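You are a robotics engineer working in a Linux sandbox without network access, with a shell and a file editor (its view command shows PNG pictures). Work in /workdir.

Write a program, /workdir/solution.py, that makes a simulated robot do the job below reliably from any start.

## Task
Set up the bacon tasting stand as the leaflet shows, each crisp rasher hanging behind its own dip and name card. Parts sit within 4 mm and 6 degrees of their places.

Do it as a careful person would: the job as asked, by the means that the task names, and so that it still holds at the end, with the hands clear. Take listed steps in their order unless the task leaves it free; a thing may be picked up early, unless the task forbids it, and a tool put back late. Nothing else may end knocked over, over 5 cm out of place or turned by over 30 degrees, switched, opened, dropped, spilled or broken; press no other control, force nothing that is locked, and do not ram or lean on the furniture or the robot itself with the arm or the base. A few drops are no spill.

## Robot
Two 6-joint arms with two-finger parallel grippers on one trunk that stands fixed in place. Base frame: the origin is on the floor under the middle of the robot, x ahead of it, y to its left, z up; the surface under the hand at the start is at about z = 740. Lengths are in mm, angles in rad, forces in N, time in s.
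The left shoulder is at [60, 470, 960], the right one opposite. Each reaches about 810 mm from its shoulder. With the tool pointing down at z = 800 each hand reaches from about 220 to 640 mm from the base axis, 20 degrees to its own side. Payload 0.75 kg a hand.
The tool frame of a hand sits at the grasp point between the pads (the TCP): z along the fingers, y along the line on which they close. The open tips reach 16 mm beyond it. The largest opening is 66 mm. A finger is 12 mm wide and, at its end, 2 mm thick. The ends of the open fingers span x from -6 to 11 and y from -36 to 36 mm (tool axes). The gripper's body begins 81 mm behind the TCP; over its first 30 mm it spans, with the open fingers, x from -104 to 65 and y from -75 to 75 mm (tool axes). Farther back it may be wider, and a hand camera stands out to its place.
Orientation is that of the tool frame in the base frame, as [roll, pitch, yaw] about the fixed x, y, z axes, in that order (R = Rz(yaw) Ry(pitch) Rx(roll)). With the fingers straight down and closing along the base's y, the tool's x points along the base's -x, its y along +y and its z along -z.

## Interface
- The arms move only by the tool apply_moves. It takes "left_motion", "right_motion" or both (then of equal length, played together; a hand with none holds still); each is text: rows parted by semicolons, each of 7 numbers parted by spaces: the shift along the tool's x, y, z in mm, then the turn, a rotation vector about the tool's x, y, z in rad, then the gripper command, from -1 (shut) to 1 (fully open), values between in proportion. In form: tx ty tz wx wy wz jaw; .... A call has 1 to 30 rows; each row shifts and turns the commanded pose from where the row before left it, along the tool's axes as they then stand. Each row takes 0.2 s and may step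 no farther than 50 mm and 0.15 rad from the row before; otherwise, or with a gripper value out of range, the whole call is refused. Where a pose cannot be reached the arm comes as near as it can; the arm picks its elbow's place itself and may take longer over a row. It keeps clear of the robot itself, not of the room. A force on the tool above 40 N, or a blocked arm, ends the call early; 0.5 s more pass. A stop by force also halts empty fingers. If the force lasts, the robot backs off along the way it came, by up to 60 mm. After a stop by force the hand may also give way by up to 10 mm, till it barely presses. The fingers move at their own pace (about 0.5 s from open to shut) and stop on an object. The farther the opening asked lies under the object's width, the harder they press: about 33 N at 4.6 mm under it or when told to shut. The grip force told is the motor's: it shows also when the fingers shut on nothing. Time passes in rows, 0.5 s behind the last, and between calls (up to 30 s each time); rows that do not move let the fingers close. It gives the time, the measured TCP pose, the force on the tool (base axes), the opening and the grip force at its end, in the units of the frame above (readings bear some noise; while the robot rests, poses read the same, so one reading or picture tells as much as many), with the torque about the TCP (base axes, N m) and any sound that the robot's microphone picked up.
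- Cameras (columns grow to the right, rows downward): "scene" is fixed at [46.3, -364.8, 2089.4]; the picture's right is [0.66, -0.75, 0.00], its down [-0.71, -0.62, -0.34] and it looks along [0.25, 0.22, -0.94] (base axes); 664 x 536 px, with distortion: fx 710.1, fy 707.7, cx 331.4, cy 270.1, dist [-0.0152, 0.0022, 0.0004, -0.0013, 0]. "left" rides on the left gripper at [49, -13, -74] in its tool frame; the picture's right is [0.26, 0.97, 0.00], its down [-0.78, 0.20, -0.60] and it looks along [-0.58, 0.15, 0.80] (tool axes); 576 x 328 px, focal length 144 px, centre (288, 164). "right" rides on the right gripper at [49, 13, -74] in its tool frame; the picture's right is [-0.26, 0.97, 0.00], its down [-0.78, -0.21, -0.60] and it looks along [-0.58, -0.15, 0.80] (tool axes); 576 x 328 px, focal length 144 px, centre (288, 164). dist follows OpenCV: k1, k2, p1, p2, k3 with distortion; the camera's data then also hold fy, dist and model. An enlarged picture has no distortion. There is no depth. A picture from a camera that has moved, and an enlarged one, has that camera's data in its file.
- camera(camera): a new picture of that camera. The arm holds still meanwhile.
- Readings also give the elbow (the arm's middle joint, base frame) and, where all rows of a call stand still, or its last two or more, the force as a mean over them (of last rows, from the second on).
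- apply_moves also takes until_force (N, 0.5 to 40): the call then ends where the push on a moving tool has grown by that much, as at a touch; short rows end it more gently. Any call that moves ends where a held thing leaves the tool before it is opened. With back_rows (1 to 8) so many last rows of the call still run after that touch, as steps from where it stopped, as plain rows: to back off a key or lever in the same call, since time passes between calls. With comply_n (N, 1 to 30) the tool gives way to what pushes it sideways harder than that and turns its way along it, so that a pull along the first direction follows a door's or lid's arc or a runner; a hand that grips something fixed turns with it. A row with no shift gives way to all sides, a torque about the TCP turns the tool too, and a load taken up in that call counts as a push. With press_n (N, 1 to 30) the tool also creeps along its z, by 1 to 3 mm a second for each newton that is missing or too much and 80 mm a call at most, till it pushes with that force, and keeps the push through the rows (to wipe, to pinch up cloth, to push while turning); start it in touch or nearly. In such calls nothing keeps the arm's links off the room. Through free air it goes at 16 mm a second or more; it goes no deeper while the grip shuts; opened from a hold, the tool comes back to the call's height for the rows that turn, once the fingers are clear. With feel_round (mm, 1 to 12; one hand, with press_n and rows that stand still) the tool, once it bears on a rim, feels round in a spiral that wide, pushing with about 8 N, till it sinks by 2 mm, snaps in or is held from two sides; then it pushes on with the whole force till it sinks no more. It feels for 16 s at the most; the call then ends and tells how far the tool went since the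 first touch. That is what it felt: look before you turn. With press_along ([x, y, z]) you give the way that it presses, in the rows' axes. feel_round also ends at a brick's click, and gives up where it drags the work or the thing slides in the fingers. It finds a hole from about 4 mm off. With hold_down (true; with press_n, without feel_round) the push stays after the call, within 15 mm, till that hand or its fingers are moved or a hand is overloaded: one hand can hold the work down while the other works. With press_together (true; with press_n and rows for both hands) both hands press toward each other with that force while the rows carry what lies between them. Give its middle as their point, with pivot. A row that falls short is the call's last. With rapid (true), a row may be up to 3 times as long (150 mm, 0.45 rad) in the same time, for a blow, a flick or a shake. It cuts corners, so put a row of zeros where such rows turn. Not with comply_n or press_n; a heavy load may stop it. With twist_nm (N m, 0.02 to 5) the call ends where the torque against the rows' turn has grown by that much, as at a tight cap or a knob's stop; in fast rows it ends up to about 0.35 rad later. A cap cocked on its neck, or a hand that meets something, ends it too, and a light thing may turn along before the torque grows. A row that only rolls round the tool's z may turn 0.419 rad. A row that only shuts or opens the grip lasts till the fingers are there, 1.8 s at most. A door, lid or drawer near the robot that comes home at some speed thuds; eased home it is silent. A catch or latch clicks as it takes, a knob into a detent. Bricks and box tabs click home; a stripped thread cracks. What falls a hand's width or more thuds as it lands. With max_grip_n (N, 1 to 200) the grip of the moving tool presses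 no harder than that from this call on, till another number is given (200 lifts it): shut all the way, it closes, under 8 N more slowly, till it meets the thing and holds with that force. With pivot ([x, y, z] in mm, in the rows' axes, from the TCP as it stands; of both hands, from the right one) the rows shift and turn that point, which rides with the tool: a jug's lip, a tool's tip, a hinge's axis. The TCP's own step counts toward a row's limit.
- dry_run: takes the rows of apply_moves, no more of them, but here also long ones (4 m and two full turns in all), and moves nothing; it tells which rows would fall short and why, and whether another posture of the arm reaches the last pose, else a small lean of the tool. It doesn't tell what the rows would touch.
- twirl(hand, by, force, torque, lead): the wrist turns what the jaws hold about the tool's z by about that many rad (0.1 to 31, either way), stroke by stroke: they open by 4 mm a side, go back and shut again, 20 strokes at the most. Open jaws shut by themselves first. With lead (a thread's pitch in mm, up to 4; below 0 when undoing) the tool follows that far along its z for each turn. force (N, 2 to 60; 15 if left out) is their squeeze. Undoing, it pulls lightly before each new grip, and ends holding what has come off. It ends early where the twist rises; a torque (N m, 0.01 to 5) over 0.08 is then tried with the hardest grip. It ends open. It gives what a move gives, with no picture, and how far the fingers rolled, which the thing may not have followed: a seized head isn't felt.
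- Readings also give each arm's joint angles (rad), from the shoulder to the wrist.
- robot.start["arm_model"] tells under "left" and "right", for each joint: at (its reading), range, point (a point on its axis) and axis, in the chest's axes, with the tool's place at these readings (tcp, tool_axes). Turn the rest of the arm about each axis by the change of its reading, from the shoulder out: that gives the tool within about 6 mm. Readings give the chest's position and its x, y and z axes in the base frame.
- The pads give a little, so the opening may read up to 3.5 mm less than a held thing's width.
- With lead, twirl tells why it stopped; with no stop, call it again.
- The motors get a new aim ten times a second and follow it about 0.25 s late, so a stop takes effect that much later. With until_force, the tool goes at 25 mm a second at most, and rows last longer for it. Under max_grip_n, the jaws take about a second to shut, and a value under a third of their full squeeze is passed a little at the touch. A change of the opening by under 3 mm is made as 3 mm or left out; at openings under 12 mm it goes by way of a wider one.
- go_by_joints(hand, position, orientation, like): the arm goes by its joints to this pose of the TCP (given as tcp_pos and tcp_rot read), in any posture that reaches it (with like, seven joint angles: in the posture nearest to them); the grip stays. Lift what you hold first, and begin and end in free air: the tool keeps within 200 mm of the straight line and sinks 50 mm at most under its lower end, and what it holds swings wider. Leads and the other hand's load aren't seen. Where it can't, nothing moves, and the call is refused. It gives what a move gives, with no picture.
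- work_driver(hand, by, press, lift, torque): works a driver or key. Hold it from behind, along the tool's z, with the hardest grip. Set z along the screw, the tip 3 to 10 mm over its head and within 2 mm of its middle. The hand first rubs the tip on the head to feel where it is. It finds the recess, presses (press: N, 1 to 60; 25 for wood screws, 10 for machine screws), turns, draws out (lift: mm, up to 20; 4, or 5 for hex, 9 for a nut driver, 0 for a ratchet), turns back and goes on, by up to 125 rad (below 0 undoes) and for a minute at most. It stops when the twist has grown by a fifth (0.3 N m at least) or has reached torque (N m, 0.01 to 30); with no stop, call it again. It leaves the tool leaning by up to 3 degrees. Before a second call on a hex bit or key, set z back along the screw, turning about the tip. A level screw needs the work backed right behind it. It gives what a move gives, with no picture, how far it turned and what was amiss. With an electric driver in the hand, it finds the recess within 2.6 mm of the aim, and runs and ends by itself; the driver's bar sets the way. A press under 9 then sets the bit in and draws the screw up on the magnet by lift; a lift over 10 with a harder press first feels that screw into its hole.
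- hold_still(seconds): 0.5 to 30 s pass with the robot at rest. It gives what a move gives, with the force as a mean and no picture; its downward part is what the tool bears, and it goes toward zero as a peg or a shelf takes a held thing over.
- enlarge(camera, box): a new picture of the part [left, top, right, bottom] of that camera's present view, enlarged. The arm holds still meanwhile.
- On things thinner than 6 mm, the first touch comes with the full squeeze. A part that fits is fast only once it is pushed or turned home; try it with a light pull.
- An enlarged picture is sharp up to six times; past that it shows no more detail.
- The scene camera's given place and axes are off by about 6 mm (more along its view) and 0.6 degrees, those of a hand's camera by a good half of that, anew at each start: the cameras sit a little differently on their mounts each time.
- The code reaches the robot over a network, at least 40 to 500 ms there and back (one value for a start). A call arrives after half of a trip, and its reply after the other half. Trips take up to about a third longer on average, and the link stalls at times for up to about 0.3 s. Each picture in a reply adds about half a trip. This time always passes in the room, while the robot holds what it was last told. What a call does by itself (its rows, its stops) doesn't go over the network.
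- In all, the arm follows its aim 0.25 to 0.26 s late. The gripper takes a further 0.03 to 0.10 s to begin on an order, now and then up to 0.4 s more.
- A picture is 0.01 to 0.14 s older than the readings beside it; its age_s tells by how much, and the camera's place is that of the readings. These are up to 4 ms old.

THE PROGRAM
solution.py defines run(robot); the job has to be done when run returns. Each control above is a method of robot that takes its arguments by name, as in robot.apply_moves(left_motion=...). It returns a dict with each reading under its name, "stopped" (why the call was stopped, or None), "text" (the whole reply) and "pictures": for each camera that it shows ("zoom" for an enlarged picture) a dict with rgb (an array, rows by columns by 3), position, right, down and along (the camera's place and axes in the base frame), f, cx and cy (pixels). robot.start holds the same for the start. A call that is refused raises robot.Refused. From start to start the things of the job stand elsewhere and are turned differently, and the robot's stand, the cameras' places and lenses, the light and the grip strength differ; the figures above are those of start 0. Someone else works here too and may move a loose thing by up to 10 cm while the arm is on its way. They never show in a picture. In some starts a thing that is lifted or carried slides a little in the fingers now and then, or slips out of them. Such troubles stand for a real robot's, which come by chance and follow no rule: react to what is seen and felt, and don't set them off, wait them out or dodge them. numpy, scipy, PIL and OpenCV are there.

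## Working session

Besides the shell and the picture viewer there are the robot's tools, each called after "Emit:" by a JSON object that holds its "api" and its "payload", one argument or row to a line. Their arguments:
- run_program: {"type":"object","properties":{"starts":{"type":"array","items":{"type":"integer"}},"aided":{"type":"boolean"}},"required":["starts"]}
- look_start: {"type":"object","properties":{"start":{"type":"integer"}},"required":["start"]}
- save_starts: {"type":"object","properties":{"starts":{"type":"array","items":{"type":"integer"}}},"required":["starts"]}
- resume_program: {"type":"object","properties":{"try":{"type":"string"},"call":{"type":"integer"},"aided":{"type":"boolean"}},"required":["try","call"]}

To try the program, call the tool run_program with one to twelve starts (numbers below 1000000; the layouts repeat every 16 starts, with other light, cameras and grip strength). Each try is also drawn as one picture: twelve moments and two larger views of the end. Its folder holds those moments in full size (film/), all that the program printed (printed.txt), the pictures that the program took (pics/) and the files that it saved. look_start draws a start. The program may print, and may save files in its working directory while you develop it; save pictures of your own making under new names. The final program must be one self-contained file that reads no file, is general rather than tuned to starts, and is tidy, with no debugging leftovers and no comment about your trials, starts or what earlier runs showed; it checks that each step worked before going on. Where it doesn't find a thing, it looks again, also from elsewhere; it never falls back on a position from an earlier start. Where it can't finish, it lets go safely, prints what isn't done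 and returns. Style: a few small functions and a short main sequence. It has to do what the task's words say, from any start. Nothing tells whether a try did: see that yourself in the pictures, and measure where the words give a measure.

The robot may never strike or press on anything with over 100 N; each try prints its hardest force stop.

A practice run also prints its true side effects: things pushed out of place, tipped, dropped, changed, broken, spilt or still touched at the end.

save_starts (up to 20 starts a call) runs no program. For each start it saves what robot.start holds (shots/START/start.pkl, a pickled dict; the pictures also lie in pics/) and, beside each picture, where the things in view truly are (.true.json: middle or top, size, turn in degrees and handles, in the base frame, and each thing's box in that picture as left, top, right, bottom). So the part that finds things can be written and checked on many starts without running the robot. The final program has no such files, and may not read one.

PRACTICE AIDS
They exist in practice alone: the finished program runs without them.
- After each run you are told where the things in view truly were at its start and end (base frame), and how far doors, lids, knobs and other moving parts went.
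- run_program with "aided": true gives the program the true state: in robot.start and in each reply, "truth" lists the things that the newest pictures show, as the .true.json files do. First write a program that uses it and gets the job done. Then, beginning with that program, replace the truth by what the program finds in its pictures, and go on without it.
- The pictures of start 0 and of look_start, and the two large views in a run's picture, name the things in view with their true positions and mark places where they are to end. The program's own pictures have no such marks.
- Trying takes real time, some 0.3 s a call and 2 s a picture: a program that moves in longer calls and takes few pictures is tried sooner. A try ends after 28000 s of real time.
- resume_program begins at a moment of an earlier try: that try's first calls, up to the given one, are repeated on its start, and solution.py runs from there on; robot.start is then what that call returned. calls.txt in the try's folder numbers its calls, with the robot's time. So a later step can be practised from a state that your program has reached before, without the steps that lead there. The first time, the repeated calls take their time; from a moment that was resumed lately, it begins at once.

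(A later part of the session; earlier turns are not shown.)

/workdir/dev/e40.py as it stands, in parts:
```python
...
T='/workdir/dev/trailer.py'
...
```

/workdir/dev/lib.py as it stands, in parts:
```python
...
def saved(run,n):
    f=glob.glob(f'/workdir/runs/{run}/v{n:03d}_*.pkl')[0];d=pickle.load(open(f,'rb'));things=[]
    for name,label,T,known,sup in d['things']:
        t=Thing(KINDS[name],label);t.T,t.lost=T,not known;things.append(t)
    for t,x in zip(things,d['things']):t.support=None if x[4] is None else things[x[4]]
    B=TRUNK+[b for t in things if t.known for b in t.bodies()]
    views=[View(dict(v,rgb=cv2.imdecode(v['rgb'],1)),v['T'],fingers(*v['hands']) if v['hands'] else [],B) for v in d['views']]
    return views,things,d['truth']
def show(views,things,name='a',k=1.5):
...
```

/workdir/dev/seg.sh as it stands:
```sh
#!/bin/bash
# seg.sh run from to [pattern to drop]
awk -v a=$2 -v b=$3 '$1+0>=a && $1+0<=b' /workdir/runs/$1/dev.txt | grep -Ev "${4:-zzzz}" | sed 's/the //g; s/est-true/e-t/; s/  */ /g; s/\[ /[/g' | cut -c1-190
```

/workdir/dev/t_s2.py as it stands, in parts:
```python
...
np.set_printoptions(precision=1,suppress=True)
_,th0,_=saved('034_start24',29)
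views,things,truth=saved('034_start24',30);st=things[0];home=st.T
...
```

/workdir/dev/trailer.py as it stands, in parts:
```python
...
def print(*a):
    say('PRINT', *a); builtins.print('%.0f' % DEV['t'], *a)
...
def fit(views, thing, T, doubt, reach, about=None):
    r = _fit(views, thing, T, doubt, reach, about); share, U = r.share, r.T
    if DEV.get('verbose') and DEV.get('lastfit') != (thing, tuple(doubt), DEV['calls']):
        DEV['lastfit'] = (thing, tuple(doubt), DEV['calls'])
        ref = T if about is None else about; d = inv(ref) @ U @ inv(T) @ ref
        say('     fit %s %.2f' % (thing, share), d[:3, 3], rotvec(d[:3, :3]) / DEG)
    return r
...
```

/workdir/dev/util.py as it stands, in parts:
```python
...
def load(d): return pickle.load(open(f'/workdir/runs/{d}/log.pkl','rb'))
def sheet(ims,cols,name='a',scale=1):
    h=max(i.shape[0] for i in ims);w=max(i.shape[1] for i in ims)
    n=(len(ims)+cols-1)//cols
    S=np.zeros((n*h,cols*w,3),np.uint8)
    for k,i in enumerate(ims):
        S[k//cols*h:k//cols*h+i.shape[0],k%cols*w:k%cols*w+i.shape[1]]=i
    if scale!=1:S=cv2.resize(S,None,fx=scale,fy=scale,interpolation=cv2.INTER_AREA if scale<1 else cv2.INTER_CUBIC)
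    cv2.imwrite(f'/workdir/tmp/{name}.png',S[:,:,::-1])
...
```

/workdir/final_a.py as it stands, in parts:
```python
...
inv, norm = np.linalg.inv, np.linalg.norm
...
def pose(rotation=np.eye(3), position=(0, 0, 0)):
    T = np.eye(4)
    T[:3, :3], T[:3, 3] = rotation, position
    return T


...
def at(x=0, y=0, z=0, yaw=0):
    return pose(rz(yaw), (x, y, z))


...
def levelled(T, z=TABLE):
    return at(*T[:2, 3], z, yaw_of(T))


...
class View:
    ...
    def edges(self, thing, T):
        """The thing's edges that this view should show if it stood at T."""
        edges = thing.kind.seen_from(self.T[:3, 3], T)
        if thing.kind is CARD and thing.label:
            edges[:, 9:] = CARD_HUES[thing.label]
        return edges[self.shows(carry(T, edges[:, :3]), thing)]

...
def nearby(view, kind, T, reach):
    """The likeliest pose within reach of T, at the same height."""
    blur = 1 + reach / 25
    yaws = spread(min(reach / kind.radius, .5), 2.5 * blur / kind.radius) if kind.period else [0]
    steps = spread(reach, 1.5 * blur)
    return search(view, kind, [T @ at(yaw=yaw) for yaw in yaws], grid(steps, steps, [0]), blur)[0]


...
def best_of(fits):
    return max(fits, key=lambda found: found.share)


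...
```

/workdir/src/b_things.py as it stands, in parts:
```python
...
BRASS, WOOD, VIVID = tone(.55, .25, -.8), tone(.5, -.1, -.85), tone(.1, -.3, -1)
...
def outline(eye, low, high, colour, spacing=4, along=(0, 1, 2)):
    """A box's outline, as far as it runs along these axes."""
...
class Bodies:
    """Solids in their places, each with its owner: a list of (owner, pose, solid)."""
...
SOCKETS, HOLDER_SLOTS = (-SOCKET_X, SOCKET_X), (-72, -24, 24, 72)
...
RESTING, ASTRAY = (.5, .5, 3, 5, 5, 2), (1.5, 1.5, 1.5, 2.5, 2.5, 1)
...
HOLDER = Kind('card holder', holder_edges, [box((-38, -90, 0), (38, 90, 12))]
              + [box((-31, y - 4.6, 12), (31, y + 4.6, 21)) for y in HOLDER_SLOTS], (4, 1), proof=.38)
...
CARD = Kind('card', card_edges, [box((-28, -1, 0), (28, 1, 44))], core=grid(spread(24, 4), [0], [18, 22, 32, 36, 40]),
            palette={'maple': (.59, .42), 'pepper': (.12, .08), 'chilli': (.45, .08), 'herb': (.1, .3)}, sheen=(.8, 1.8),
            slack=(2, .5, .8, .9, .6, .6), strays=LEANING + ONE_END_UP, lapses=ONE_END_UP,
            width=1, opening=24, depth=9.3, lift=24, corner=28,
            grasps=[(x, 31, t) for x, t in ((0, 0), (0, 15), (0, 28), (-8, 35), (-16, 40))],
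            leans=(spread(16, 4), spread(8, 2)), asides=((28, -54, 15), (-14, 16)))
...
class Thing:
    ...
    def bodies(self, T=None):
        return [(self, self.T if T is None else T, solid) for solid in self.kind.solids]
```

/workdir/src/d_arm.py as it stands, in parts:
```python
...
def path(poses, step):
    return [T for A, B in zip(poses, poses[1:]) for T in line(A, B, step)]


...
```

Emit:
{"api": "run_program", "payload": {
  "starts": [120,119,104],
  "aided": true
}}

```text
start 120: the program ran to its end; ended at 1628 s after 704 calls; force stops 0; side effects: none; picture: runs/037_start120/film.png
truly, at the start (base frame, mm): walnut tasting stand middle [523.0, -165.0, 758.0], turned 105.0 degrees; brass post middle [308.0, 160.0, 829.0], turned -86.0 degrees; brass post middle [311.0, 106.0, 829.0], turned -86.0 degrees; bacon rail middle [309.0, -210.0, 747.0], turned -78.0 degrees; crisp maple rasher middle [545.0, -489.0, 815.0], turned -5.0 degrees; mustard cup middle [482.0, 290.0, 758.0], turned 129.0 degrees; maple name card middle [543.0, 125.0, 774.0], turned -93.0 degrees; crisp pepper rasher middle [422.0, -478.0, 815.0], turned -5.0 degrees; barbecue sauce cup middle [654.0, 101.0, 758.0], turned 157.0 degrees; pepper name card middle [447.0, 130.0, 774.0], turned -93.0 degrees; crisp chilli rasher middle [607.0, -495.0, 815.0], turned -5.0 degrees; ketchup cup middle [336.0, 262.0, 758.0], turned 88.0 degrees; chilli name card middle [495.0, 128.0, 774.0], turned -93.0 degrees; crisp herb rasher middle [484.0, -484.0, 815.0], turned -5.0 degrees; herb dip cup middle [722.0, 253.0, 758.0], turned 95.0 degrees; herb name card middle [400.0, 132.0, 774.0], turned -93.0 degrees
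truly, at the end (base frame, mm): walnut tasting stand middle [523.0, -165.0, 758.0], turned 105.0 degrees; brass post middle [432.0, -15.0, 833.0], turned -66.0 degrees; brass post middle [518.0, -340.0, 833.0], turned -113.0 degrees; bacon rail middle [474.0, -177.0, 905.0], turned -75.0 degrees; crisp maple rasher middle [507.0, -295.0, 871.0], turned 105.0 degrees; mustard cup middle [565.0, -278.0, 766.0], turned 53.0 degrees; maple name card middle [620.0, -264.0, 784.0], turned -75.0 degrees; crisp pepper rasher middle [485.0, -216.0, 871.0], turned 105.0 degrees; barbecue sauce cup middle [545.0, -200.0, 766.0], turned 122.0 degrees; pepper name card middle [599.0, -185.0, 784.0], turned -75.0 degrees; crisp chilli rasher middle [464.0, -140.0, 871.0], turned 104.0 degrees; ketchup cup middle [525.0, -122.0, 766.0], turned 44.0 degrees; chilli name card middle [577.0, -108.0, 784.0], turned -75.0 degrees; crisp herb rasher middle [444.0, -62.0, 871.0], turned 103.0 degrees; herb dip cup middle [505.0, -46.0, 766.0], turned 50.0 degrees; herb name card middle [559.0, -32.0, 784.0], turned -75.0 degrees
1593 adjust the pepper rasher
1628 the stand is set up

start 119: the program ran to its end; ended at 1337 s after 616 calls; force stops 0; side effects: none; picture: runs/037_start119/film.png
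truly, at the start (base frame, mm): walnut tasting stand middle [467.0, -105.0, 758.0], turned -90.0 degrees; brass post middle [304.0, 196.0, 829.0], turned -65.0 degrees; brass post middle [326.0, 147.0, 829.0], turned -65.0 degrees; bacon rail middle [320.0, -158.0, 747.0], turned -82.0 degrees; crisp maple rasher middle [590.0, -415.0, 815.0], turned 15.0 degrees; mustard cup middle [304.0, 321.0, 758.0], turned -120.0 degrees; maple name card middle [563.0, 217.0, 774.0], turned -85.0 degrees; crisp pepper rasher middle [470.0, -446.0, 815.0], turned 15.0 degrees; barbecue sauce cup middle [645.0, 209.0, 758.0], turned -3.0 degrees; pepper name card middle [467.0, 209.0, 774.0], turned -85.0 degrees; crisp chilli rasher middle [650.0, -400.0, 815.0], turned 15.0 degrees; ketchup cup middle [530.0, 313.0, 758.0], turned 62.0 degrees; chilli name card middle [515.0, 213.0, 774.0], turned -85.0 degrees; crisp herb rasher middle [530.0, -431.0, 815.0], turned 15.0 degrees; herb dip cup middle [645.0, 118.0, 758.0], turned -68.0 degrees; herb name card middle [419.0, 205.0, 774.0], turned -85.0 degrees
truly, at the end (base frame, mm): walnut tasting stand middle [467.0, -105.0, 758.0], turned -90.0 degrees; brass post middle [518.0, -273.0, 833.0], turned -112.0 degrees; brass post middle [517.0, 63.0, 833.0], turned -50.0 degrees; bacon rail middle [517.0, -104.0, 905.0], turned -90.0 degrees; crisp maple rasher middle [516.0, 15.0, 871.0], turned 90.0 degrees; mustard cup middle [456.0, 15.0, 766.0], turned 140.0 degrees; maple name card middle [399.0, 14.0, 784.0], turned -90.0 degrees; crisp pepper rasher middle [516.0, -66.0, 871.0], turned 90.0 degrees; barbecue sauce cup middle [455.0, -63.0, 766.0], turned -13.0 degrees; pepper name card middle [400.0, -66.0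, 784.0], turned -90.0 degrees; crisp chilli rasher middle [517.0, -145.0, 871.0], turned 89.0 degrees; ketchup cup middle [456.0, -144.0, 766.0], turned 21.0 degrees; chilli name card middle [400.0, -146.0, 784.0], turned -90.0 degrees; crisp herb rasher middle [518.0, -224.0, 871.0], turned 88.0 degrees; herb dip cup middle [455.0, -225.0, 766.0], turned -88.0 degrees; herb name card middle [400.0, -225.0, 784.0], turned -90.0 degrees
1336 the stand is set up

start 104: the program ran to its end; ended at 1524 s after 603 calls; force stops 1, the hardest at 40 N; side effects: none; picture: runs/037_start104/film.png
truly, at the start (base frame, mm): walnut tasting stand middle [523.0, -165.0, 758.0], turned 105.0 degrees; brass post middle [308.0, 160.0, 829.0], turned -86.0 degrees; brass post middle [311.0, 106.0, 829.0], turned -86.0 degrees; bacon rail middle [309.0, -210.0, 747.0], turned -78.0 degrees; crisp maple rasher middle [545.0, -489.0, 815.0], turned -5.0 degrees; mustard cup middle [482.0, 290.0, 758.0], turned 129.0 degrees; maple name card middle [543.0, 125.0, 774.0], turned -93.0 degrees; crisp pepper rasher middle [422.0, -478.0, 815.0], turned -5.0 degrees; barbecue sauce cup middle [654.0, 101.0, 758.0], turned 157.0 degrees; pepper name card middle [447.0, 130.0, 774.0], turned -93.0 degrees; crisp chilli rasher middle [607.0, -495.0, 815.0], turned -5.0 degrees; ketchup cup middle [336.0, 262.0, 758.0], turned 88.0 degrees; chilli name card middle [495.0, 128.0, 774.0], turned -93.0 degrees; crisp herb rasher middle [484.0, -484.0, 815.0], turned -5.0 degrees; herb dip cup middle [722.0, 253.0, 758.0], turned 95.0 degrees; herb name card middle [400.0, 132.0, 774.0], turned -93.0 degrees
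truly, at the end (base frame, mm): walnut tasting stand middle [523.0, -164.0, 758.0], turned 105.0 degrees; brass post middle [308.0, 160.0, 829.0], turned -86.0 degrees; brass post middle [311.0, 106.0, 829.0], turned -86.0 degrees; bacon rail middle [309.0, -210.0, 747.0], turned -78.0 degrees; crisp maple rasher middle [545.0, -489.0, 815.0], turned -5.0 degrees; mustard cup middle [565.0, -277.0, 766.0], turned 53.0 degrees; maple name card middle [620.0, -262.0, 784.0], turned -75.0 degrees; crisp pepper rasher middle [422.0, -478.0, 815.0], turned -5.0 degrees; barbecue sauce cup middle [546.0, -199.0, 766.0], turned 122.0 degrees; pepper name card middle [599.0, -186.0, 784.0], turned -75.0 degrees; crisp chilli rasher middle [607.0, -495.0, 815.0], turned -5.0 degrees; ketchup cup middle [525.0, -123.0, 766.0], turned 48.0 degrees; chilli name card middle [454.0, 134.0, 765.0], turned -91.0 degrees; crisp herb rasher middle [484.0, -484.0, 815.0], turned -5.0 degrees; herb dip cup middle [505.0, -46.0, 766.0], turned 50.0 degrees; herb name card middle [404.0, 137.0, 778.0], turned -92.0 degrees
268 the maple cup is not where it was
1077 the chilli card is not where it was
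1105 the herb card is not where it was
1136 the chilli card is not where it was
1166 the herb card is not where it was
1200 the chilli card is not where it was
1234 the herb card is not where it was
1336 the right arm was stopped: stopped in row 12 (right hand): the force on the tool passed its limit at 40 N (the readings are from after the stop); the commanded pose is now the measured one
1463 the chilli card does not go into its seat
1508 the herb card is not where it was
1522 gave up on the chilli card, the herb card
1522 not done: the chilli card, the herb card, the first post, the second post, the rail, the maple rasher, the pepper rasher, the chilli rasher, the herb rasher
```

```bash
cd /workdir/dev; ./seg.sh 037_start104 900 1110 'move z'; ls ../runs/037_start104/*.jpg | sed 's/.*\///' | tr '\n' ' '
```

```text
 900.4 #346 fit maple card 0.83 [-2.2 -0.2 -0.6] [-0.1 0.4 0.1]
 900.4 #346 hold gap 0.9 e-t [-0.7 -6.2 0.3] yaw -0.6 tilt 0 turn [0.2 0.4 -0. ] lean 0.4
 900.4 #346 fit stand 0.83 [-0.1 -0.2 0.3] [-0. 0. 0.]
 900.4 #346 aim e-t [1.2 -5.1 0.2] yaw -0.8 tilt 0 v031_aim_maple_card
 914.4 #351 insert False 0 (array([1.3, -0.1, 7.8]), 'gap', 0.9)
 919.3 #355 fit maple card 0.83 [0.1 -0. -0.6] [-0.1 1.9 0.2]
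 919.3 #355 hold gap 0.9 e-t [-0.3 -6.4 1.4] yaw -0.3 tilt 1 turn [0.2 1.9 -0.1] lean 2.0
 919.3 #355 fit stand 0.80 [-0.3 -0.4 0.4] [-0.1 0.1 -0. ]
 919.3 #355 aim e-t [1.6 -5.2 0.1] yaw -0.8 tilt 0 v032_aim_maple_card
 938.6 #363 insert True 1.5 (array([-0.4, 0.4, 1.8]), 'gap', 0.9)
 946.9 #369 fit stand 0.53 [-0.2 0. 0.4] [-0.1 0. 0.1]
 946.9 #369 fit maple card 0.90 [0.1 -0.1 0.1] [0.1 0.2 0.1]
 946.9 #369 inspect maple card v033_inspect_maple_card e-t [-0.5 -5.7 0.5] yaw -0.6 tilt 0 off [0.1 -0.1 0.1] lean 0.3
 956.9 #373 fit card holder 0.74 [2.4 -0.3 -2.6] [0.1 -0.4 0.1]
 956.9 #373 fit pepper card 0.93 [0.2 -1.5 1.4] [-0.4 0.2 0.3]
 956.9 #373 inspect pepper card v034_inspect_pepper_card e-t [5.6 -1.9 -1.6] yaw 0.3 tilt 0 off [346.2 63.3 -11.5] lean 0.5
 956.9 #373 TAKE pepper card right corner 0 tilt 40 lean 0 slope 0.0 cost 3.4 at [451.1 128.2 749.1] on card holder cpu 92
 971.2 #379 PUT pepper card right corner 28 tilt 40 lean 0 slope 0.0 cost 4.0 at [599.7 -191.4 762.3] on stand
 979.8 #383 fit pepper card 0.86 [0.5 -0.4 -0.2] [-0.2 0.1 -0.1]
 979.8 #383 hold gap 0.9 e-t [0.2 -4.2 -1. ] yaw -0.3 tilt 0 turn [0.1 0.1 0.2] lean 0.2
 979.8 #383 fit stand 0.91 [0.3 -0.1 0. ] [0. 0.2 0.2]
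 979.8 #383 aim e-t [1. -5. -0.1] yaw -0.6 tilt 0 v035_aim_pepper_card
1003.1 #393 insert True 0 (array([-0.9, 1. , 1.6]), 'gap', 0.9)
1011.2 #399 fit stand 0.53 [-0.4 -0. 0.1] [-0.1 0.1 0.1]
1011.2 #399 fit pepper card 0.91 [-0.1 0.2 -0.1] [-0.2 -0.1 -0. ]
1011.2 #399 inspect pepper card v036_inspect_pepper_card e-t [0.7 -5.6 -0. ] yaw -0.7 tilt 0 off [-0.1 0.2 -0.1] lean 0.2
1038.2 #405 fit card holder 0.84 [-1.9 -0.9 0. ] [0. 0.3 0.2]
1038.2 #405 fit chilli card 0.85 [-0.5 -0.3 0.1] [0.2 -0.1 -0.1]
1038.2 #405 inspect chilli card v037_inspect_chilli_card e-t [3.2 -4.6 0.2] yaw -0.9 tilt 0 off [249.8 19. -9.1] lean 0.4
1038.2 #405 TAKE chilli card left corner 0 tilt 0 lean 0 slope 0.0 cost 0.7 at [499.8 123.9 752. ] on card holder cpu 94
1048.5 #409 PUT chilli card left corner -28 tilt 0 lean 0 slope 0.0 cost 0.5 at [451.9 126.2 752. ] on card holder
1051.2 #412 fit chilli card 0.93 [-0.6 0.1 -0.3] [0.1 -0.1 -0. ]
1051.2 #412 hold gap 0.9 e-t [2.9 -4.1 -0. ] yaw -0.9 tilt 1 turn [-0.1 -0.1 0. ] lean 0.6
1051.2 #412 fit card holder 0.77 [-2. -1.5 0.3] [0.5 0. 0.2]
1051.2 #412 aim v038_aim_chilli_card
1068.7 #419 insert True 0 (array([-0. , 1. , 0.4]), 'gap', 0.9)
1076.8 #425 fit card holder 0.65 [-0.3 0.6 1.1] [-1. -0.4 0. ]
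1076.8 #425 fit chilli card 0.38 [2.8 0.8 0.1] [2. 1.2 -0.1]
1076.8 #425 inspect chilli card v039_inspect_chilli_card e-t [-8. -5.8 10.1] yaw -1.8 tilt 90 off [266.4 72.2 -8. ] lean 1.0
1076.8 #425 PRINT chilli card is not where it was
1076.8 #425 LOOK ROUND ['stand', 'leaflet'] [-0.1 0.1 0.1 -0.6 0. -0.1]
1090.6 #431 SURVEY v040_survey lost [] 
1105.4 #435 fit card holder 0.42 [1. -1.6 0.3] [-0.1 -1.1 0.2]
1105.4 #435 fit herb card 0.51 [-0.4 -1.1 -0.8] [9.1 -0.1 -2.8]
1105.4 #435 inspect herb card v041_inspect_herb_card e-t [-4.8 -3.3 0.3] yaw -0.6 tilt 4 off [199.4 115.8 -9.7] lean 1.1
1105.4 #435 PRINT herb card is not where it was
1105.4 #435 LOOK ROUND ['stand', 'leaflet'] [0. 0. -0. 0. 0. 0.]
v001_survey.jpg v002_survey.jpg v003_inspect_maple_cup.jpg v004_survey.jpg v005_inspect_chilli_cup.jpg v006_aim_chilli_cup.jpg v007_inspect_chilli_cup.jpg v008_inspect_chilli_cup.jpg v009_aim_chilli_cup.jpg v010_inspect_chilli_cup.jpg v011_inspect_herb_cup.jpg v012_aim_herb_cup.jpg v013_inspect_herb_cup.jpg v014_inspect_pepper_cup.jpg v015_aim_pepper_cup.jpg v016_inspect_pepper_cup.jpg v017_inspect_pepper_cup.jpg v018_aim_pepper_cup.jpg v019_inspect_pepper_cup.jpg v020_inspect_maple_cup.jpg v021_aim_maple_cup.jpg v022_inspect_maple_cup.jpg v023_inspect_maple_cup.jpg v024_aim_maple_cup.jpg v025_inspect_maple_cup.jpg v026_review.jpg v027_inspect_maple_card.jpg v028_aim_maple_card.jpg v029_inspect_maple_card.jpg v030_inspect_maple_card.jpg v031_aim_maple_card.jpg v032_aim_maple_card.jpg v033_inspect_maple_card.jpg v034_inspect_pepper_card.jpg v035_aim_pepper_card.jpg v036_inspect_pepper_card.jpg v037_inspect_chilli_card.jpg v038_aim_chilli_card.jpg v039_inspect_chilli_card.jpg v040_survey.jpg v041_inspect_herb_card.jpg v042_survey.jpg v043_inspect_chilli_card.jpg v044_survey.jpg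 v045_inspect_herb_card.jpg v046_survey.jpg v047_inspect_chilli_card.jpg v048_survey.jpg v049_inspect_herb_card.jpg v050_survey.jpg v051_inspect_chilli_card.jpg v052_aim_chilli_card.jpg v053_aim_chilli_card.jpg v054_aim_chilli_card.jpg v055_aim_chilli_card.jpg v056_aim_chilli_card.jpg v057_aim_chilli_card.jpg v058_aim_chilli_card.jpg v059_aim_chilli_card.jpg v060_survey.jpg v061_inspect_herb_card.jpg v062_survey.jpg 
```

```bash
cd /workdir/dev && ./seg.sh 037_start104 1038 1077 | grep -v fit; python - <<'EOF'
import cv2,numpy as np
a=[cv2.imread('/workdir/runs/037_start104/'+n) for n in ('v038_aim_chilli_card.jpg','v039_inspect_chilli_card.jpg')]
cv2.imwrite('/workdir/tmp/a.png',np.vstack(a))
EOF
```

```text
1038.2 #405 inspect chilli card v037_inspect_chilli_card e-t [3.2 -4.6 0.2] yaw -0.9 tilt 0 off [249.8 19. -9.1] lean 0.4
1038.2 #405 TAKE chilli card left corner 0 tilt 0 lean 0 slope 0.0 cost 0.7 at [499.8 123.9 752. ] on card holder cpu 94
1041.5 #406 move z 832 miss [-1.7 -0.2 -1.3] [0.3 0.3 0.2] strain -0.27
1043.9 #407 move z 799 miss [0.1 -0. -2. ] [-0.2 0. -0.2] strain -0.23
1048.5 #409 move z 823 miss [-0.9 0.8 -2.1] [0.1 0.3 -0.2] strain -0.26
1048.5 #409 PUT chilli card left corner -28 tilt 0 lean 0 slope 0.0 cost 0.5 at [451.9 126.2 752. ] on card holder
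1051.2 #412 hold gap 0.9 e-t [2.9 -4.1 -0. ] yaw -0.9 tilt 1 turn [-0.1 -0.1 0. ] lean 0.6
1051.2 #412 aim v038_aim_chilli_card
1057.1 #414 move z 815 miss [1. 0.2 1.6] [-0. -0.2 0.2] strain -0.50
1058.9 #415 move z 815 miss [0.6 0.5 0.8] [0. -0.2 -0.2] strain -0.50
1060.7 #416 move z 815 miss [-1.5 1.3 -1.3] [0.3 0.4 -0. ] strain -0.50
1062.6 #417 move z 815 miss [-0.2 -0.4 0.7] [-0.1 0. 0.1] strain -0.50
1068.7 #419 move z 795 miss [-0. 1. 2.9] [0.1 0.2 0.1] strain -0.41
1068.7 #419 insert True 0 (array([-0. , 1. , 0.4]), 'gap', 0.9)
1070.5 #420 move z 798 miss [-0.2 -0. 0.1] [0. -0. 0.] strain -0.41
1074.6 #422 move z 833 miss [-0.4 0.3 -0.6] [-0. 0.1 0.1] strain -0.47
1076.8 #423 move z 832 miss [-0.4 0.5 -0.1] [0.3 -0. -0.2] strain -0.54
1076.8 #425 inspect chilli card v039_inspect_chilli_card e-t [-8. -5.8 10.1] yaw -1.8 tilt 90 off [266.4 72.2 -8. ] lean 1.0
1076.8 #425 PRINT chilli card is not where it was
1076.8 #425 LOOK ROUND ['stand', 'leaflet'] [-0.1 0.1 0.1 -0.6 0. -0.1]
```

View /workdir/tmp/a.png

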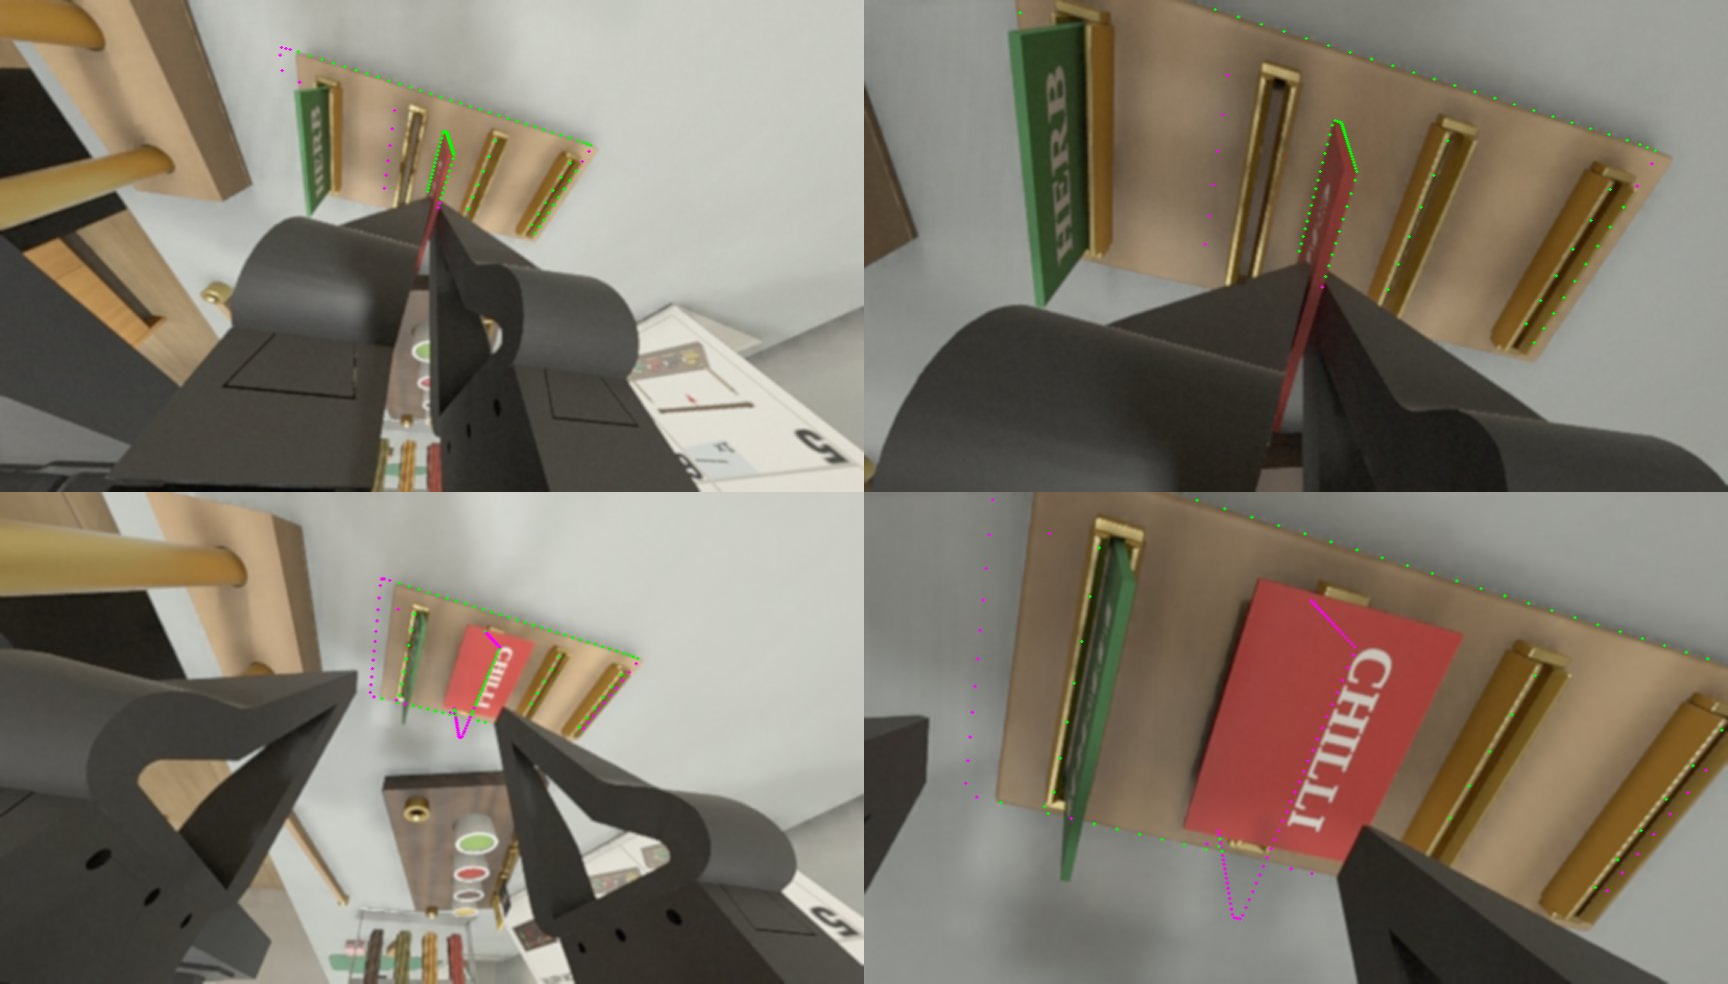

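```bash
cd /workdir/dev && cat lib.py | head -40; cat > t1.py <<'EOF'
from lib import *
for n in (27,28,29,30,31,34,35,37,38,39,41):
    views,things,truth=saved('037_start104',n)
    h=next(t for t in things if t.kind is HOLDER)
    print(n,[(t['name'][:6],t['centre'],t['tilt']) for t in truth if 'card' in t['name']],h.T[:3,3].round(1))
EOF
python t1.py
```

```text
# the program's parts, for offline work
import glob,time
from util import *
exec(''.join(open(f).read() for f in sorted(glob.glob('/workdir/src/[a-z]_*.py'))))
def overlay(view,thing,T,im=None,reach=2):
    im=gam(np.clip(view.rgb,0,255)) if im is None else im
    E=view.edges(thing,T)
    if len(E):
        u,_=view.normals(E,T);m,n,f=view.match(E,T,reach)
        for a,b,c in zip(u,m,f):cv2.circle(im,tuple((a*16).astype(int)),14,(0,255,0) if c and norm(a-b)<1.2 else (255,0,255),-1,cv2.LINE_AA,4)
    return im
def crop(view,thing,T,size=(400,300),reach=2,label=''):
    E=np.vstack(thing.kind.edges(carry(inv(T),view.T[:3,3])));u=view.pixels(carry(T,E[:,:3]));u=np.clip(u,0,view.rgb.shape[1::-1])
    c=(u.min(0)+u.max(0))/2;s=min(np.array(size)/(np.ptp(u,axis=0)*1.2+20));A=np.array([[s,0,size[0]/2-s*c[0]],[0,s,size[1]/2-s*c[1]]])
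    im=cv2.warpAffine(gam(np.clip(view.rgb,0,255)),A,size,flags=cv2.INTER_CUBIC);E=view.edges(thing,T)
    if len(E):
        u,_=view.normals(E,T);m,n,f=view.match(E,T,reach)
        for a,b,k in zip(u,m,f):cv2.circle(im,tuple(((a*s+A[:,2])*16).astype(int)),16,(0,255,0) if k and norm(a-b)<1.2 else (255,0,255),-1,cv2.LINE_AA,4)
    cv2.putText(im,label,(4,16),0,.5,(255,255,0),1,cv2.LINE_AA);return im
KINDS={k.name:k for k in (STAND,LEAFLET,RACK,HOLDER,BLOCK,CUP,CARD,POST,RAIL,RASHER)}
def saved(run,n):
    f=glob.glob(f'/workdir/runs/{run}/v{n:03d}_*.pkl')[0];d=pickle.load(open(f,'rb'));things=[]
    for name,label,T,known,sup in d['things']:
        t=Thing(KINDS[name],label);t.T,t.lost=T,not known;things.append(t)
    for t,x in zip(things,d['things']):t.support=None if x[4] is None else things[x[4]]
    B=TRUNK+[b for t in things if t.known for b in t.bodies()]
    views=[View(dict(v,rgb=cv2.imdecode(v['rgb'],1)),v['T'],fingers(*v['hands']) if v['hands'] else [],B) for v in d['views']]
    return views,things,d['truth']
def show(views,things,name='a',k=1.5):
    ims=[]
    for v in views:
        im=cv2.resize(gam(np.clip(v.rgb,0,255)),None,fx=k,fy=k,interpolation=cv2.INTER_CUBIC)
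        for thing in things:
            E=v.edges(thing,thing.T)
            if len(E):
                u,_=v.normals(E,thing.T);m,n,f=v.match(E,thing.T,2)
                for a,b,c in zip(u,m,f):cv2.circle(im,tuple((((a+.5)*k-.5)*16).astype(int)),16,(0,255,0) if c and norm(a-b)<1.2 else (255,0,255),-1,cv2.LINE_AA,4)
        ims.append(im)
    if name:sheet(ims,2,name)
    return ims
27 [('maple ', [543.0, 125.0, 774.0], 0), ('pepper', [447.0, 130.0, 774.0], 0), ('chilli', [495.0, 128.0, 774.0], 0), ('herb n', [400.0, 132.0, 774.0], 0)] [474.8 125.2 739.4]
28 [('maple ', [566.0, -23.0, 812.0], 0), ('pepper', [447.0, 130.0, 774.0], 0), ('chilli', [495.0, 128.0, 774.0], 0), ('herb n', [399.0, 132.0, 774.0], 0)] [474.8 125.2 739.4]
29 [('maple ', [558.0, -31.0, 784.0], 0), ('pepper', [447.0, 130.0, 774.0], 0), ('chilli', [495.0, 128.0, 774.0], 0), ('herb n', [399.0, 132.0, 774.0], 0)] [474.8 125.2 739.4]
30 [('maple ', [558.0, -31.0, 784.0], 0), ('pepper', [447.0, 130.0, 774.0], 0), ('chilli', [495.0, 128.0, 774.0], 0), ('herb n', [399.0, 132.0, 774.0], 0)] [474.8 125.2 739.4]
31 [('maple ', [610.0, -262.0, 810.0], 0), ('pepper', [447.0, 130.0, 774.0], 0), ('chilli', [495.0, 128.0, 774.0], 0), ('herb n', [399.0, 132.0, 774.0], 0)] [474.8 125.2 739.4]
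34 [('maple ', [620.0, -263.0, 784.0], 0), ('pepper', [447.0, 130.0, 774.0], 0), ('chilli', [495.0, 128.0, 774.0], 0), ('herb n', [399.0, 132.0, 774.0], 0)] [475.  127.1 737. ]
35 [('maple ', [620.0, -263.0, 784.0], 0), ('pepper', [592.0, -191.0, 807.0], 0), ('chilli', [497.0, 128.0, 774.0], 0), ('herb n', [402.0, 132.0, 774.0], 4)] [475.  127.1 737. ]
37 [('maple ', [620.0, -263.0, 784.0], 0), ('pepper', [599.0, -186.0, 784.0], 0), ('chilli', [497.0, 128.0, 774.0], 0), ('herb n', [402.0, 132.0, 774.0], 4)] [475.8 125.  740. ]
38 [('maple ', [620.0, -263.0, 784.0], 0), ('pepper', [599.0, -186.0, 784.0], 0), ('chilli', [464.0, 128.0, 800.0], 1), ('herb n', [402.0, 132.0, 774.0], 4)] [468.9 125.5 741.2]
39 [('maple ', [620.0, -263.0, 784.0], 0), ('pepper', [599.0, -186.0, 784.0], 0), ('chilli', [452.0, 132.0, 765.0], 90), ('herb n', [403.0, 132.0, 774.0], 4)] [468.5 125.2 741.6]
41 [('maple ', [620.0, -263.0, 784.0], 0), ('pepper', [599.0, -186.0, 784.0], 0), ('chilli', [452.0, 132.0, 765.0], 90), ('herb n', [403.0, 132.0, 774.0], 4)] [470.2 126.1 740.4]
```

```bash
cd /workdir/dev && cat > t1.py <<'EOF'
from lib import *
ims=[]
v37,th,_=saved('037_start104',37);h0=next(t for t in th if t.kind is HOLDER).T
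views,things,truth=saved('037_start104',38)
h=next(t for t in things if t.kind is HOLDER);bad=h.T
for T in (levelled(h0),bad):
    f=fit(views,h,T,RESTING,3);print(f.share,f.T[:3,3],[len(v.edges(h,f.T)) for v in views]);h.T=f.T;ims+=show(views,[h],None)
for dy in range(-10,11,2):
    f=fit(views,h,levelled(h0)@at(0,dy),RESTING,3);print(dy,round(f.share,2),(inv(h0)@f.T)[:3,3].round(1))
print((inv(h0)@nearby(views[0],HOLDER,levelled(h0),12))[:3,3])
sheet(ims,2)
EOF
python t1.py
```

```text
0.7315436241610739 [476.27 125.04 740.2 ] [78, 66]
0.7903225806451613 [469.01 125.43 740.95] [66, 53]
-10 0.53 [ 0.2 -8.3  2.8]
-8 0.53 [ 0.2 -8.3  2.8]
-6 0.53 [ 0.2 -8.3  2.7]
-4 0.74 [-0.1 -4.2 -7.5]
-2 0.73 [ 0.1 -0.4  0.2]
0 0.73 [ 0.1 -0.4  0.2]
2 0.73 [0.2 0.6 2.9]
4 0.78 [-0.1  2.8 -4.9]
6 0.79 [0.2 7.2 1.9]
8 0.79 [0.2 7.3 2. ]
10 0.66 [ 0.2 13.8  5. ]
[ 2.    4.54 -0.03]
```

View /workdir/tmp/a.png

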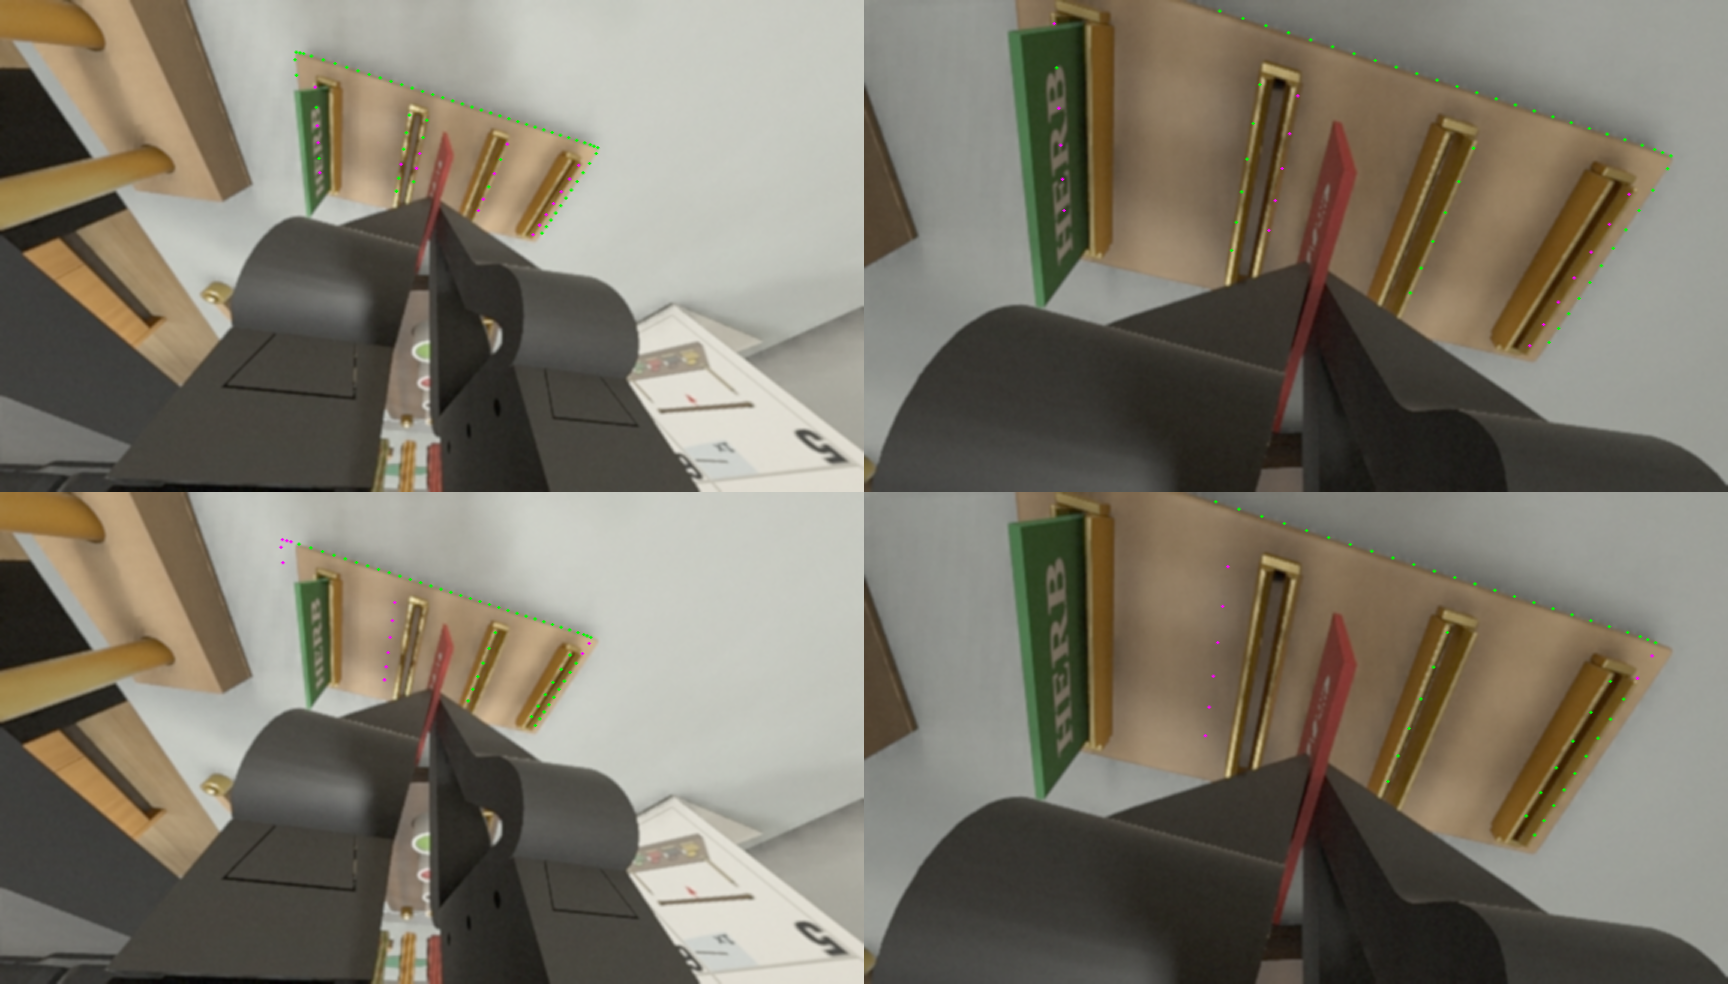

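```bash
cd /workdir/dev && cat > t_hold.py <<'EOF'
from lib import *
import os,sys
def lips(eye,colour,sp=6,w=4.7): return [outline(eye,(-31,y-w,12),(31,y+w,21.2),colour,sp,along=[0]) for y in HOLDER_SLOTS]
def base(eye): return outline(eye,(-37.7,-89.7,0),(37.7,89.7,12),WOOD,6)
def base2(eye): return np.vstack([outline(eye,(-37.7,-89.7,0),(37.7,89.7,12),WOOD,s,along=[k]) for k,s in ((0,3),(1,8))])
M={'now':holder_edges,'base2':lambda e:[base2(e)],'vivid':lambda e:[base(e),*lips(e,VIVID)],'vivid2':lambda e:[base2(e),*lips(e,VIVID,10)],'brass2':lambda e:[base2(e),*lips(e,BRASS,10)]}
fs=sorted(glob.glob('/workdir/runs/03[3-7]*/v*_card.pkl'))
R={k:[] for k in M};N=0
for f in fs[int(sys.argv[1])::2]:
    run=f.split('/')[-2];n=int(os.path.basename(f)[1:4]);fl=os.path.basename(f).split('_')[2]
    if run=='037_start104' and n>38:continue
    views,things,truth=saved(run,n);h=next(t for t in things if t.kind is HOLDER);c=next(t for t in things if t.kind is CARD and t.label==fl)
    if norm((c.T-h.T)[:2,3])>90:continue
    T=h.T
    if (run,n)==('037_start104',38):
        T=next(t for t in saved(run,37)[1] if t.kind is HOLDER).T
        for t in things:
            if t.support is h:t.T=T@inv(h.T)@t.T
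        h.T=T
        for v in views:v.bodies=Bodies(v.hands+[b for t in things if t.known for b in t.bodies()])
    N+=1
    if N>22 and (run,n)!=('037_start104',38):continue
    for k,m in M.items():
        h.kind=replace(HOLDER,edges=m);about=pose(T[:3,:3],c.T[:3,3])
        g=fit(views,h,T,RESTING,3,about);err=(inv(T)@g.T)[:3,3]
        bad=[fit(views,h,T@at(0,dy),RESTING,3,about) for dy in (-9,-5,5,9)]
        bad=max([b.share for b in bad if abs((inv(T)@b.T)[1,3])>2.5]+[0])
        R[k].append((g.share,bad,*err,n))
pickle.dump(R,open('../tmp/hold%s.pkl'%sys.argv[1],'wb'))
EOF
time (OMP_NUM_THREADS=1 python t_hold.py 0 & OMP_NUM_THREADS=1 python t_hold.py 1; wait); python - <<'EOF'
import pickle,numpy as np
np.set_printoptions(precision=2,suppress=True)
A,B=[pickle.load(open('/workdir/tmp/hold%d.pkl'%i,'rb')) for i in (0,1)]
for k in A:
    r=np.array(A[k]+B[k]);print(k,len(r),'good',np.percentile(r[:,0],[0,10,50]),'bad',np.percentile(r[:,1],[50,90,100]),'margin',np.sort(r[:,0]-r[:,1])[:5],'err',r[:,2:5].mean(0),r[:,2:5].std(0),abs(r[:,2:5]).max(0))
EOF
```

```text
now 45 good [0.53 0.66 0.77] bad [0.62 0.72 0.79] margin [-0.13 -0.11 -0.01 -0.01 -0.  ] err [-0.03 -0.02 -0.02] [0.41 0.2  0.44] [2.6  1.16 2.8 ]
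base2 45 good [0.63 0.87 0.92] bad [0.78 0.85 0.91] margin [-0.28 -0.05  0.04  0.05  0.06] err [-0.06 -0.03 -0.18] [0.54 0.45 0.54] [3.4  2.11 3.41]
vivid 45 good [0.44 0.67 0.75] bad [0.55 0.62 0.71] margin [-0.27 -0.22  0.08  0.1   0.1 ] err [-0.04  0.22 -0.35] [0.28 0.57 0.42] [0.8  2.01 1.92]
vivid2 45 good [0.43 0.72 0.79] bad [0.56 0.63 0.77] margin [-0.3  -0.26  0.09  0.1   0.13] err [-0.09  0.12 -0.41] [0.5  0.47 0.55] [2.84 1.45 3.08]
brass2 45 good [0.43 0.72 0.79] bad [0.55 0.61 0.76] margin [-0.29 -0.24  0.11  0.13  0.13] err [-0.02  0.08 -0.3 ] [0.25 0.48 0.38] [0.76 1.98 1.5 ]
real	0m17.121s
user	0m32.050s
sys	0m0.367s
```

```bash
cd /workdir/dev && sed -i 's/if N>22 and/if N>220 and/; s/R\[k\].append((g.share,bad,\*err,n))/R[k].append((g.share,bad,*err,n,int(run[:3]),int(run.split("start")[1])))/; s/03\[3-7\]/03[0-7]/' t_hold.py && time (OMP_NUM_THREADS=1 python t_hold.py 0 & OMP_NUM_THREADS=1 python t_hold.py 1; wait); cat > t_hold2.py <<'EOF'
import pickle,numpy as np
np.set_printoptions(precision=2,suppress=True,linewidth=160)
A,B=[pickle.load(open('/workdir/tmp/hold%d.pkl'%i,'rb')) for i in (0,1)]
for k in A:
    r=np.array(A[k]+B[k]);m=r[:,0]-r[:,1];print(k,len(r),'good',np.percentile(r[:,0],[0,10,50]),'bad',np.percentile(r[:,1],[50,90,100]),'margin',np.sort(m)[:8],np.median(m),'err',r[:,2:5].mean(0),r[:,2:5].std(0))
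print(r[np.argsort(m)[:8]]);print(r[np.argsort(-abs(r[:,3]))[:6]])
EOF
python t_hold2.py
```

```text
now 121 good [0.52 0.66 0.77] bad [0.61 0.75 0.79] margin [-0.25 -0.13 -0.13 -0.11 -0.08 -0.01 -0.01 -0.01] 0.14972527472527475 err [-0.03  0.01 -0.01] [0.36 0.24 0.39]
base2 121 good [0.49 0.83 0.92] bad [0.79 0.85 0.97] margin [-0.47 -0.31 -0.28 -0.24 -0.13 -0.05 -0.03  0.03] 0.12418831168831168 err [ 0.02 -0.01 -0.14] [0.39 0.39 0.43]
vivid 121 good [0.44 0.66 0.75] bad [0.55 0.63 0.78] margin [-0.28 -0.27 -0.23 -0.23 -0.22 -0.19  0.01  0.08] 0.18490928751652047 err [-0.08  0.17 -0.37] [0.31 0.56 0.52]
vivid2 121 good [0.43 0.7  0.79] bad [0.55 0.64 0.83] margin [-0.39 -0.3  -0.26 -0.21 -0.2  -0.16  0.06  0.09] 0.24278846153846145 err [-0.06  0.06 -0.4 ] [0.42 0.5  0.46]
brass2 121 good [0.42 0.72 0.79] bad [0.54 0.62 0.84] margin [-0.41 -0.29 -0.24 -0.23 -0.22 -0.19  0.07  0.1 ] 0.25725587803902394 err [-0.06  0.11 -0.26] [0.31 0.58 0.39]
[[  0.42   0.84   0.01   0.85  -0.14  39.    37.   120.  ]
 [  0.43   0.72  -0.08   1.98  -0.09  40.    34.    24.  ]
 [  0.52   0.76  -0.72   0.21  -1.5   35.    33.    25.  ]
 [  0.45   0.68   0.18   2.     0.29  40.    36.   104.  ]
 [  0.56   0.78   0.09   1.59   1.29  38.    37.   120.  ]
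 [  0.5    0.69  -1.37   3.38   1.63  36.    36.   104.  ]
 [  0.7    0.62  -0.05  -0.25  -0.17  21.    32.    23.  ]
 [  0.74   0.64  -0.03   0.23  -0.05  37.    37.   120.  ]]
[[  0.5    0.69  -1.37   3.38   1.63  36.    36.   104.  ]
 [  0.45   0.68   0.18   2.     0.29  40.    36.   104.  ]
 [  0.43   0.72  -0.08   1.98  -0.09  40.    34.    24.  ]
 [  0.56   0.78   0.09   1.59   1.29  38.    37.   120.  ]
 [  0.78   0.49  -0.08  -1.03   0.27  36.    37.   119.  ]
 [  0.86   0.48  -0.38  -0.96  -0.28  27.    30.     0.  ]]
real	0m37.258s
user	1m10.977s
sys	0m0.588s
```

```bash
cd /workdir/dev && cat > t1.py <<'EOF'
from lib import *
def lips(eye,colour,sp=6,w=4.7): return [outline(eye,(-31,y-w,12),(31,y+w,21.2),colour,sp,along=[0]) for y in HOLDER_SLOTS]
def base2(eye): return np.vstack([outline(eye,(-37.7,-89.7,0),(37.7,89.7,12),WOOD,s,along=[k]) for k,s in ((0,3),(1,8))])
K=replace(HOLDER,edges=lambda e:[base2(e),*lips(e,BRASS,10)]);ims=[]
for run,n in (('037_start120',39),('034_start24',40),('033_start25',35),('036_start104',40),('037_start120',38),('036_start104',36)):
    views,things,truth=saved(run,n);h=next(t for t in things if t.kind is HOLDER);h.kind=K;T=h.T
    fs=[fit(views,h,T@at(0,dy),RESTING,3) for dy in (0,-9,-5,5,9)];print(run,n,[(round(f.share,2),(inv(T)@f.T)[1:3,3].round(1)) for f in fs])
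    h.T=best_of(fs).T;ims.append(show(views,[h],None,1)[0])
sheet(ims,3)
EOF
python t1.py; grep -B3 -E "v03[89]_" ../runs/037_start120/dev.txt | grep -v move | cut -c1-150
```

```text
037_start120 39 [(np.float64(0.43), array([ 0.8, -0.2])), (np.float64(0.83), array([-5.1,  0. ])), (np.float64(0.84), array([-5.,  0.])), (np.float64(0.47), array([6.7, 0.9])), (np.float64(0.47), array([6.7, 0.9]))]
034_start24 40 [(np.float64(0.44), array([ 2. , -0.1])), (np.float64(0.62), array([-5.6,  1.8])), (np.float64(0.72), array([-4.6,  1.9])), (np.float64(0.42), array([4. , 0.8])), (np.float64(0.23), array([9.2, 0.3]))]
033_start25 35 [(np.float64(0.52), array([ 0.2, -1.5])), (np.float64(0.69), array([-6.5, -0.2])), (np.float64(0.75), array([-6.1, -0.8])), (np.float64(0.48), array([3.9, 0.3])), (np.float64(0.48), array([ 1.6, -1.2]))]
036_start104 40 [(np.float64(0.45), array([2. , 0.3])), (np.float64(0.45), array([-10.6,  -0.3])), (np.float64(0.7), array([-4.1,  1.5])), (np.float64(0.4), array([2.6, 1.4])), (np.float64(0.37), array([3.9, 0.7]))]
037_start120 38 [(np.float64(0.56), array([1.6, 1.3])), (np.float64(0.72), array([-7.7, -2.7])), (np.float64(0.78), array([-6.8, -1.6])), (np.float64(0.48), array([ 2.8, -7. ])), (np.float64(0.5), array([ 7.9, -0.4]))]
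036_start104 36 [(np.float64(0.5), array([3.3, 1.5])), (np.float64(0.52), array([-11.5,  -1. ])), (np.float64(0.69), array([-4.3,  1.6])), (np.float64(0.5), array([3.3, 1.6])), (np.float64(0.47), array([4.6, 3.2]))]
 986.3 #426      fit the chilli card 0.92 [1.3 0.  0.1] [ 0.2 -0.   0.4]
 986.3 #426   hold gap 0.8 est-true [ 3.2 -5.3 -0.4] yaw -0.7 tilt 0 turn [-0.2 -0.  -0.4] lean 0.3
 986.3 #426      fit the card holder 0.72 [-2.5 -0.9 -0.4] [ 0.4 -0.1 -0. ]
 986.3 #426   aim  v038_aim_chilli_card
--
1013.2 #441      fit the card holder 0.55 [-0.4  0.2  0.5] [-0.2 -0.3  0. ]
1013.2 #441      fit the chilli card 0.91 [-1.   1.2 -0.7] [-0.7  0.1 -0.3]
1013.2 #441   inspect the chilli card v039_inspect_chilli_card est-true [ 3.9 -7.  -1. ] yaw -1.4 tilt 0 off [262.5  72.5 -10.4] lean 0.5
```

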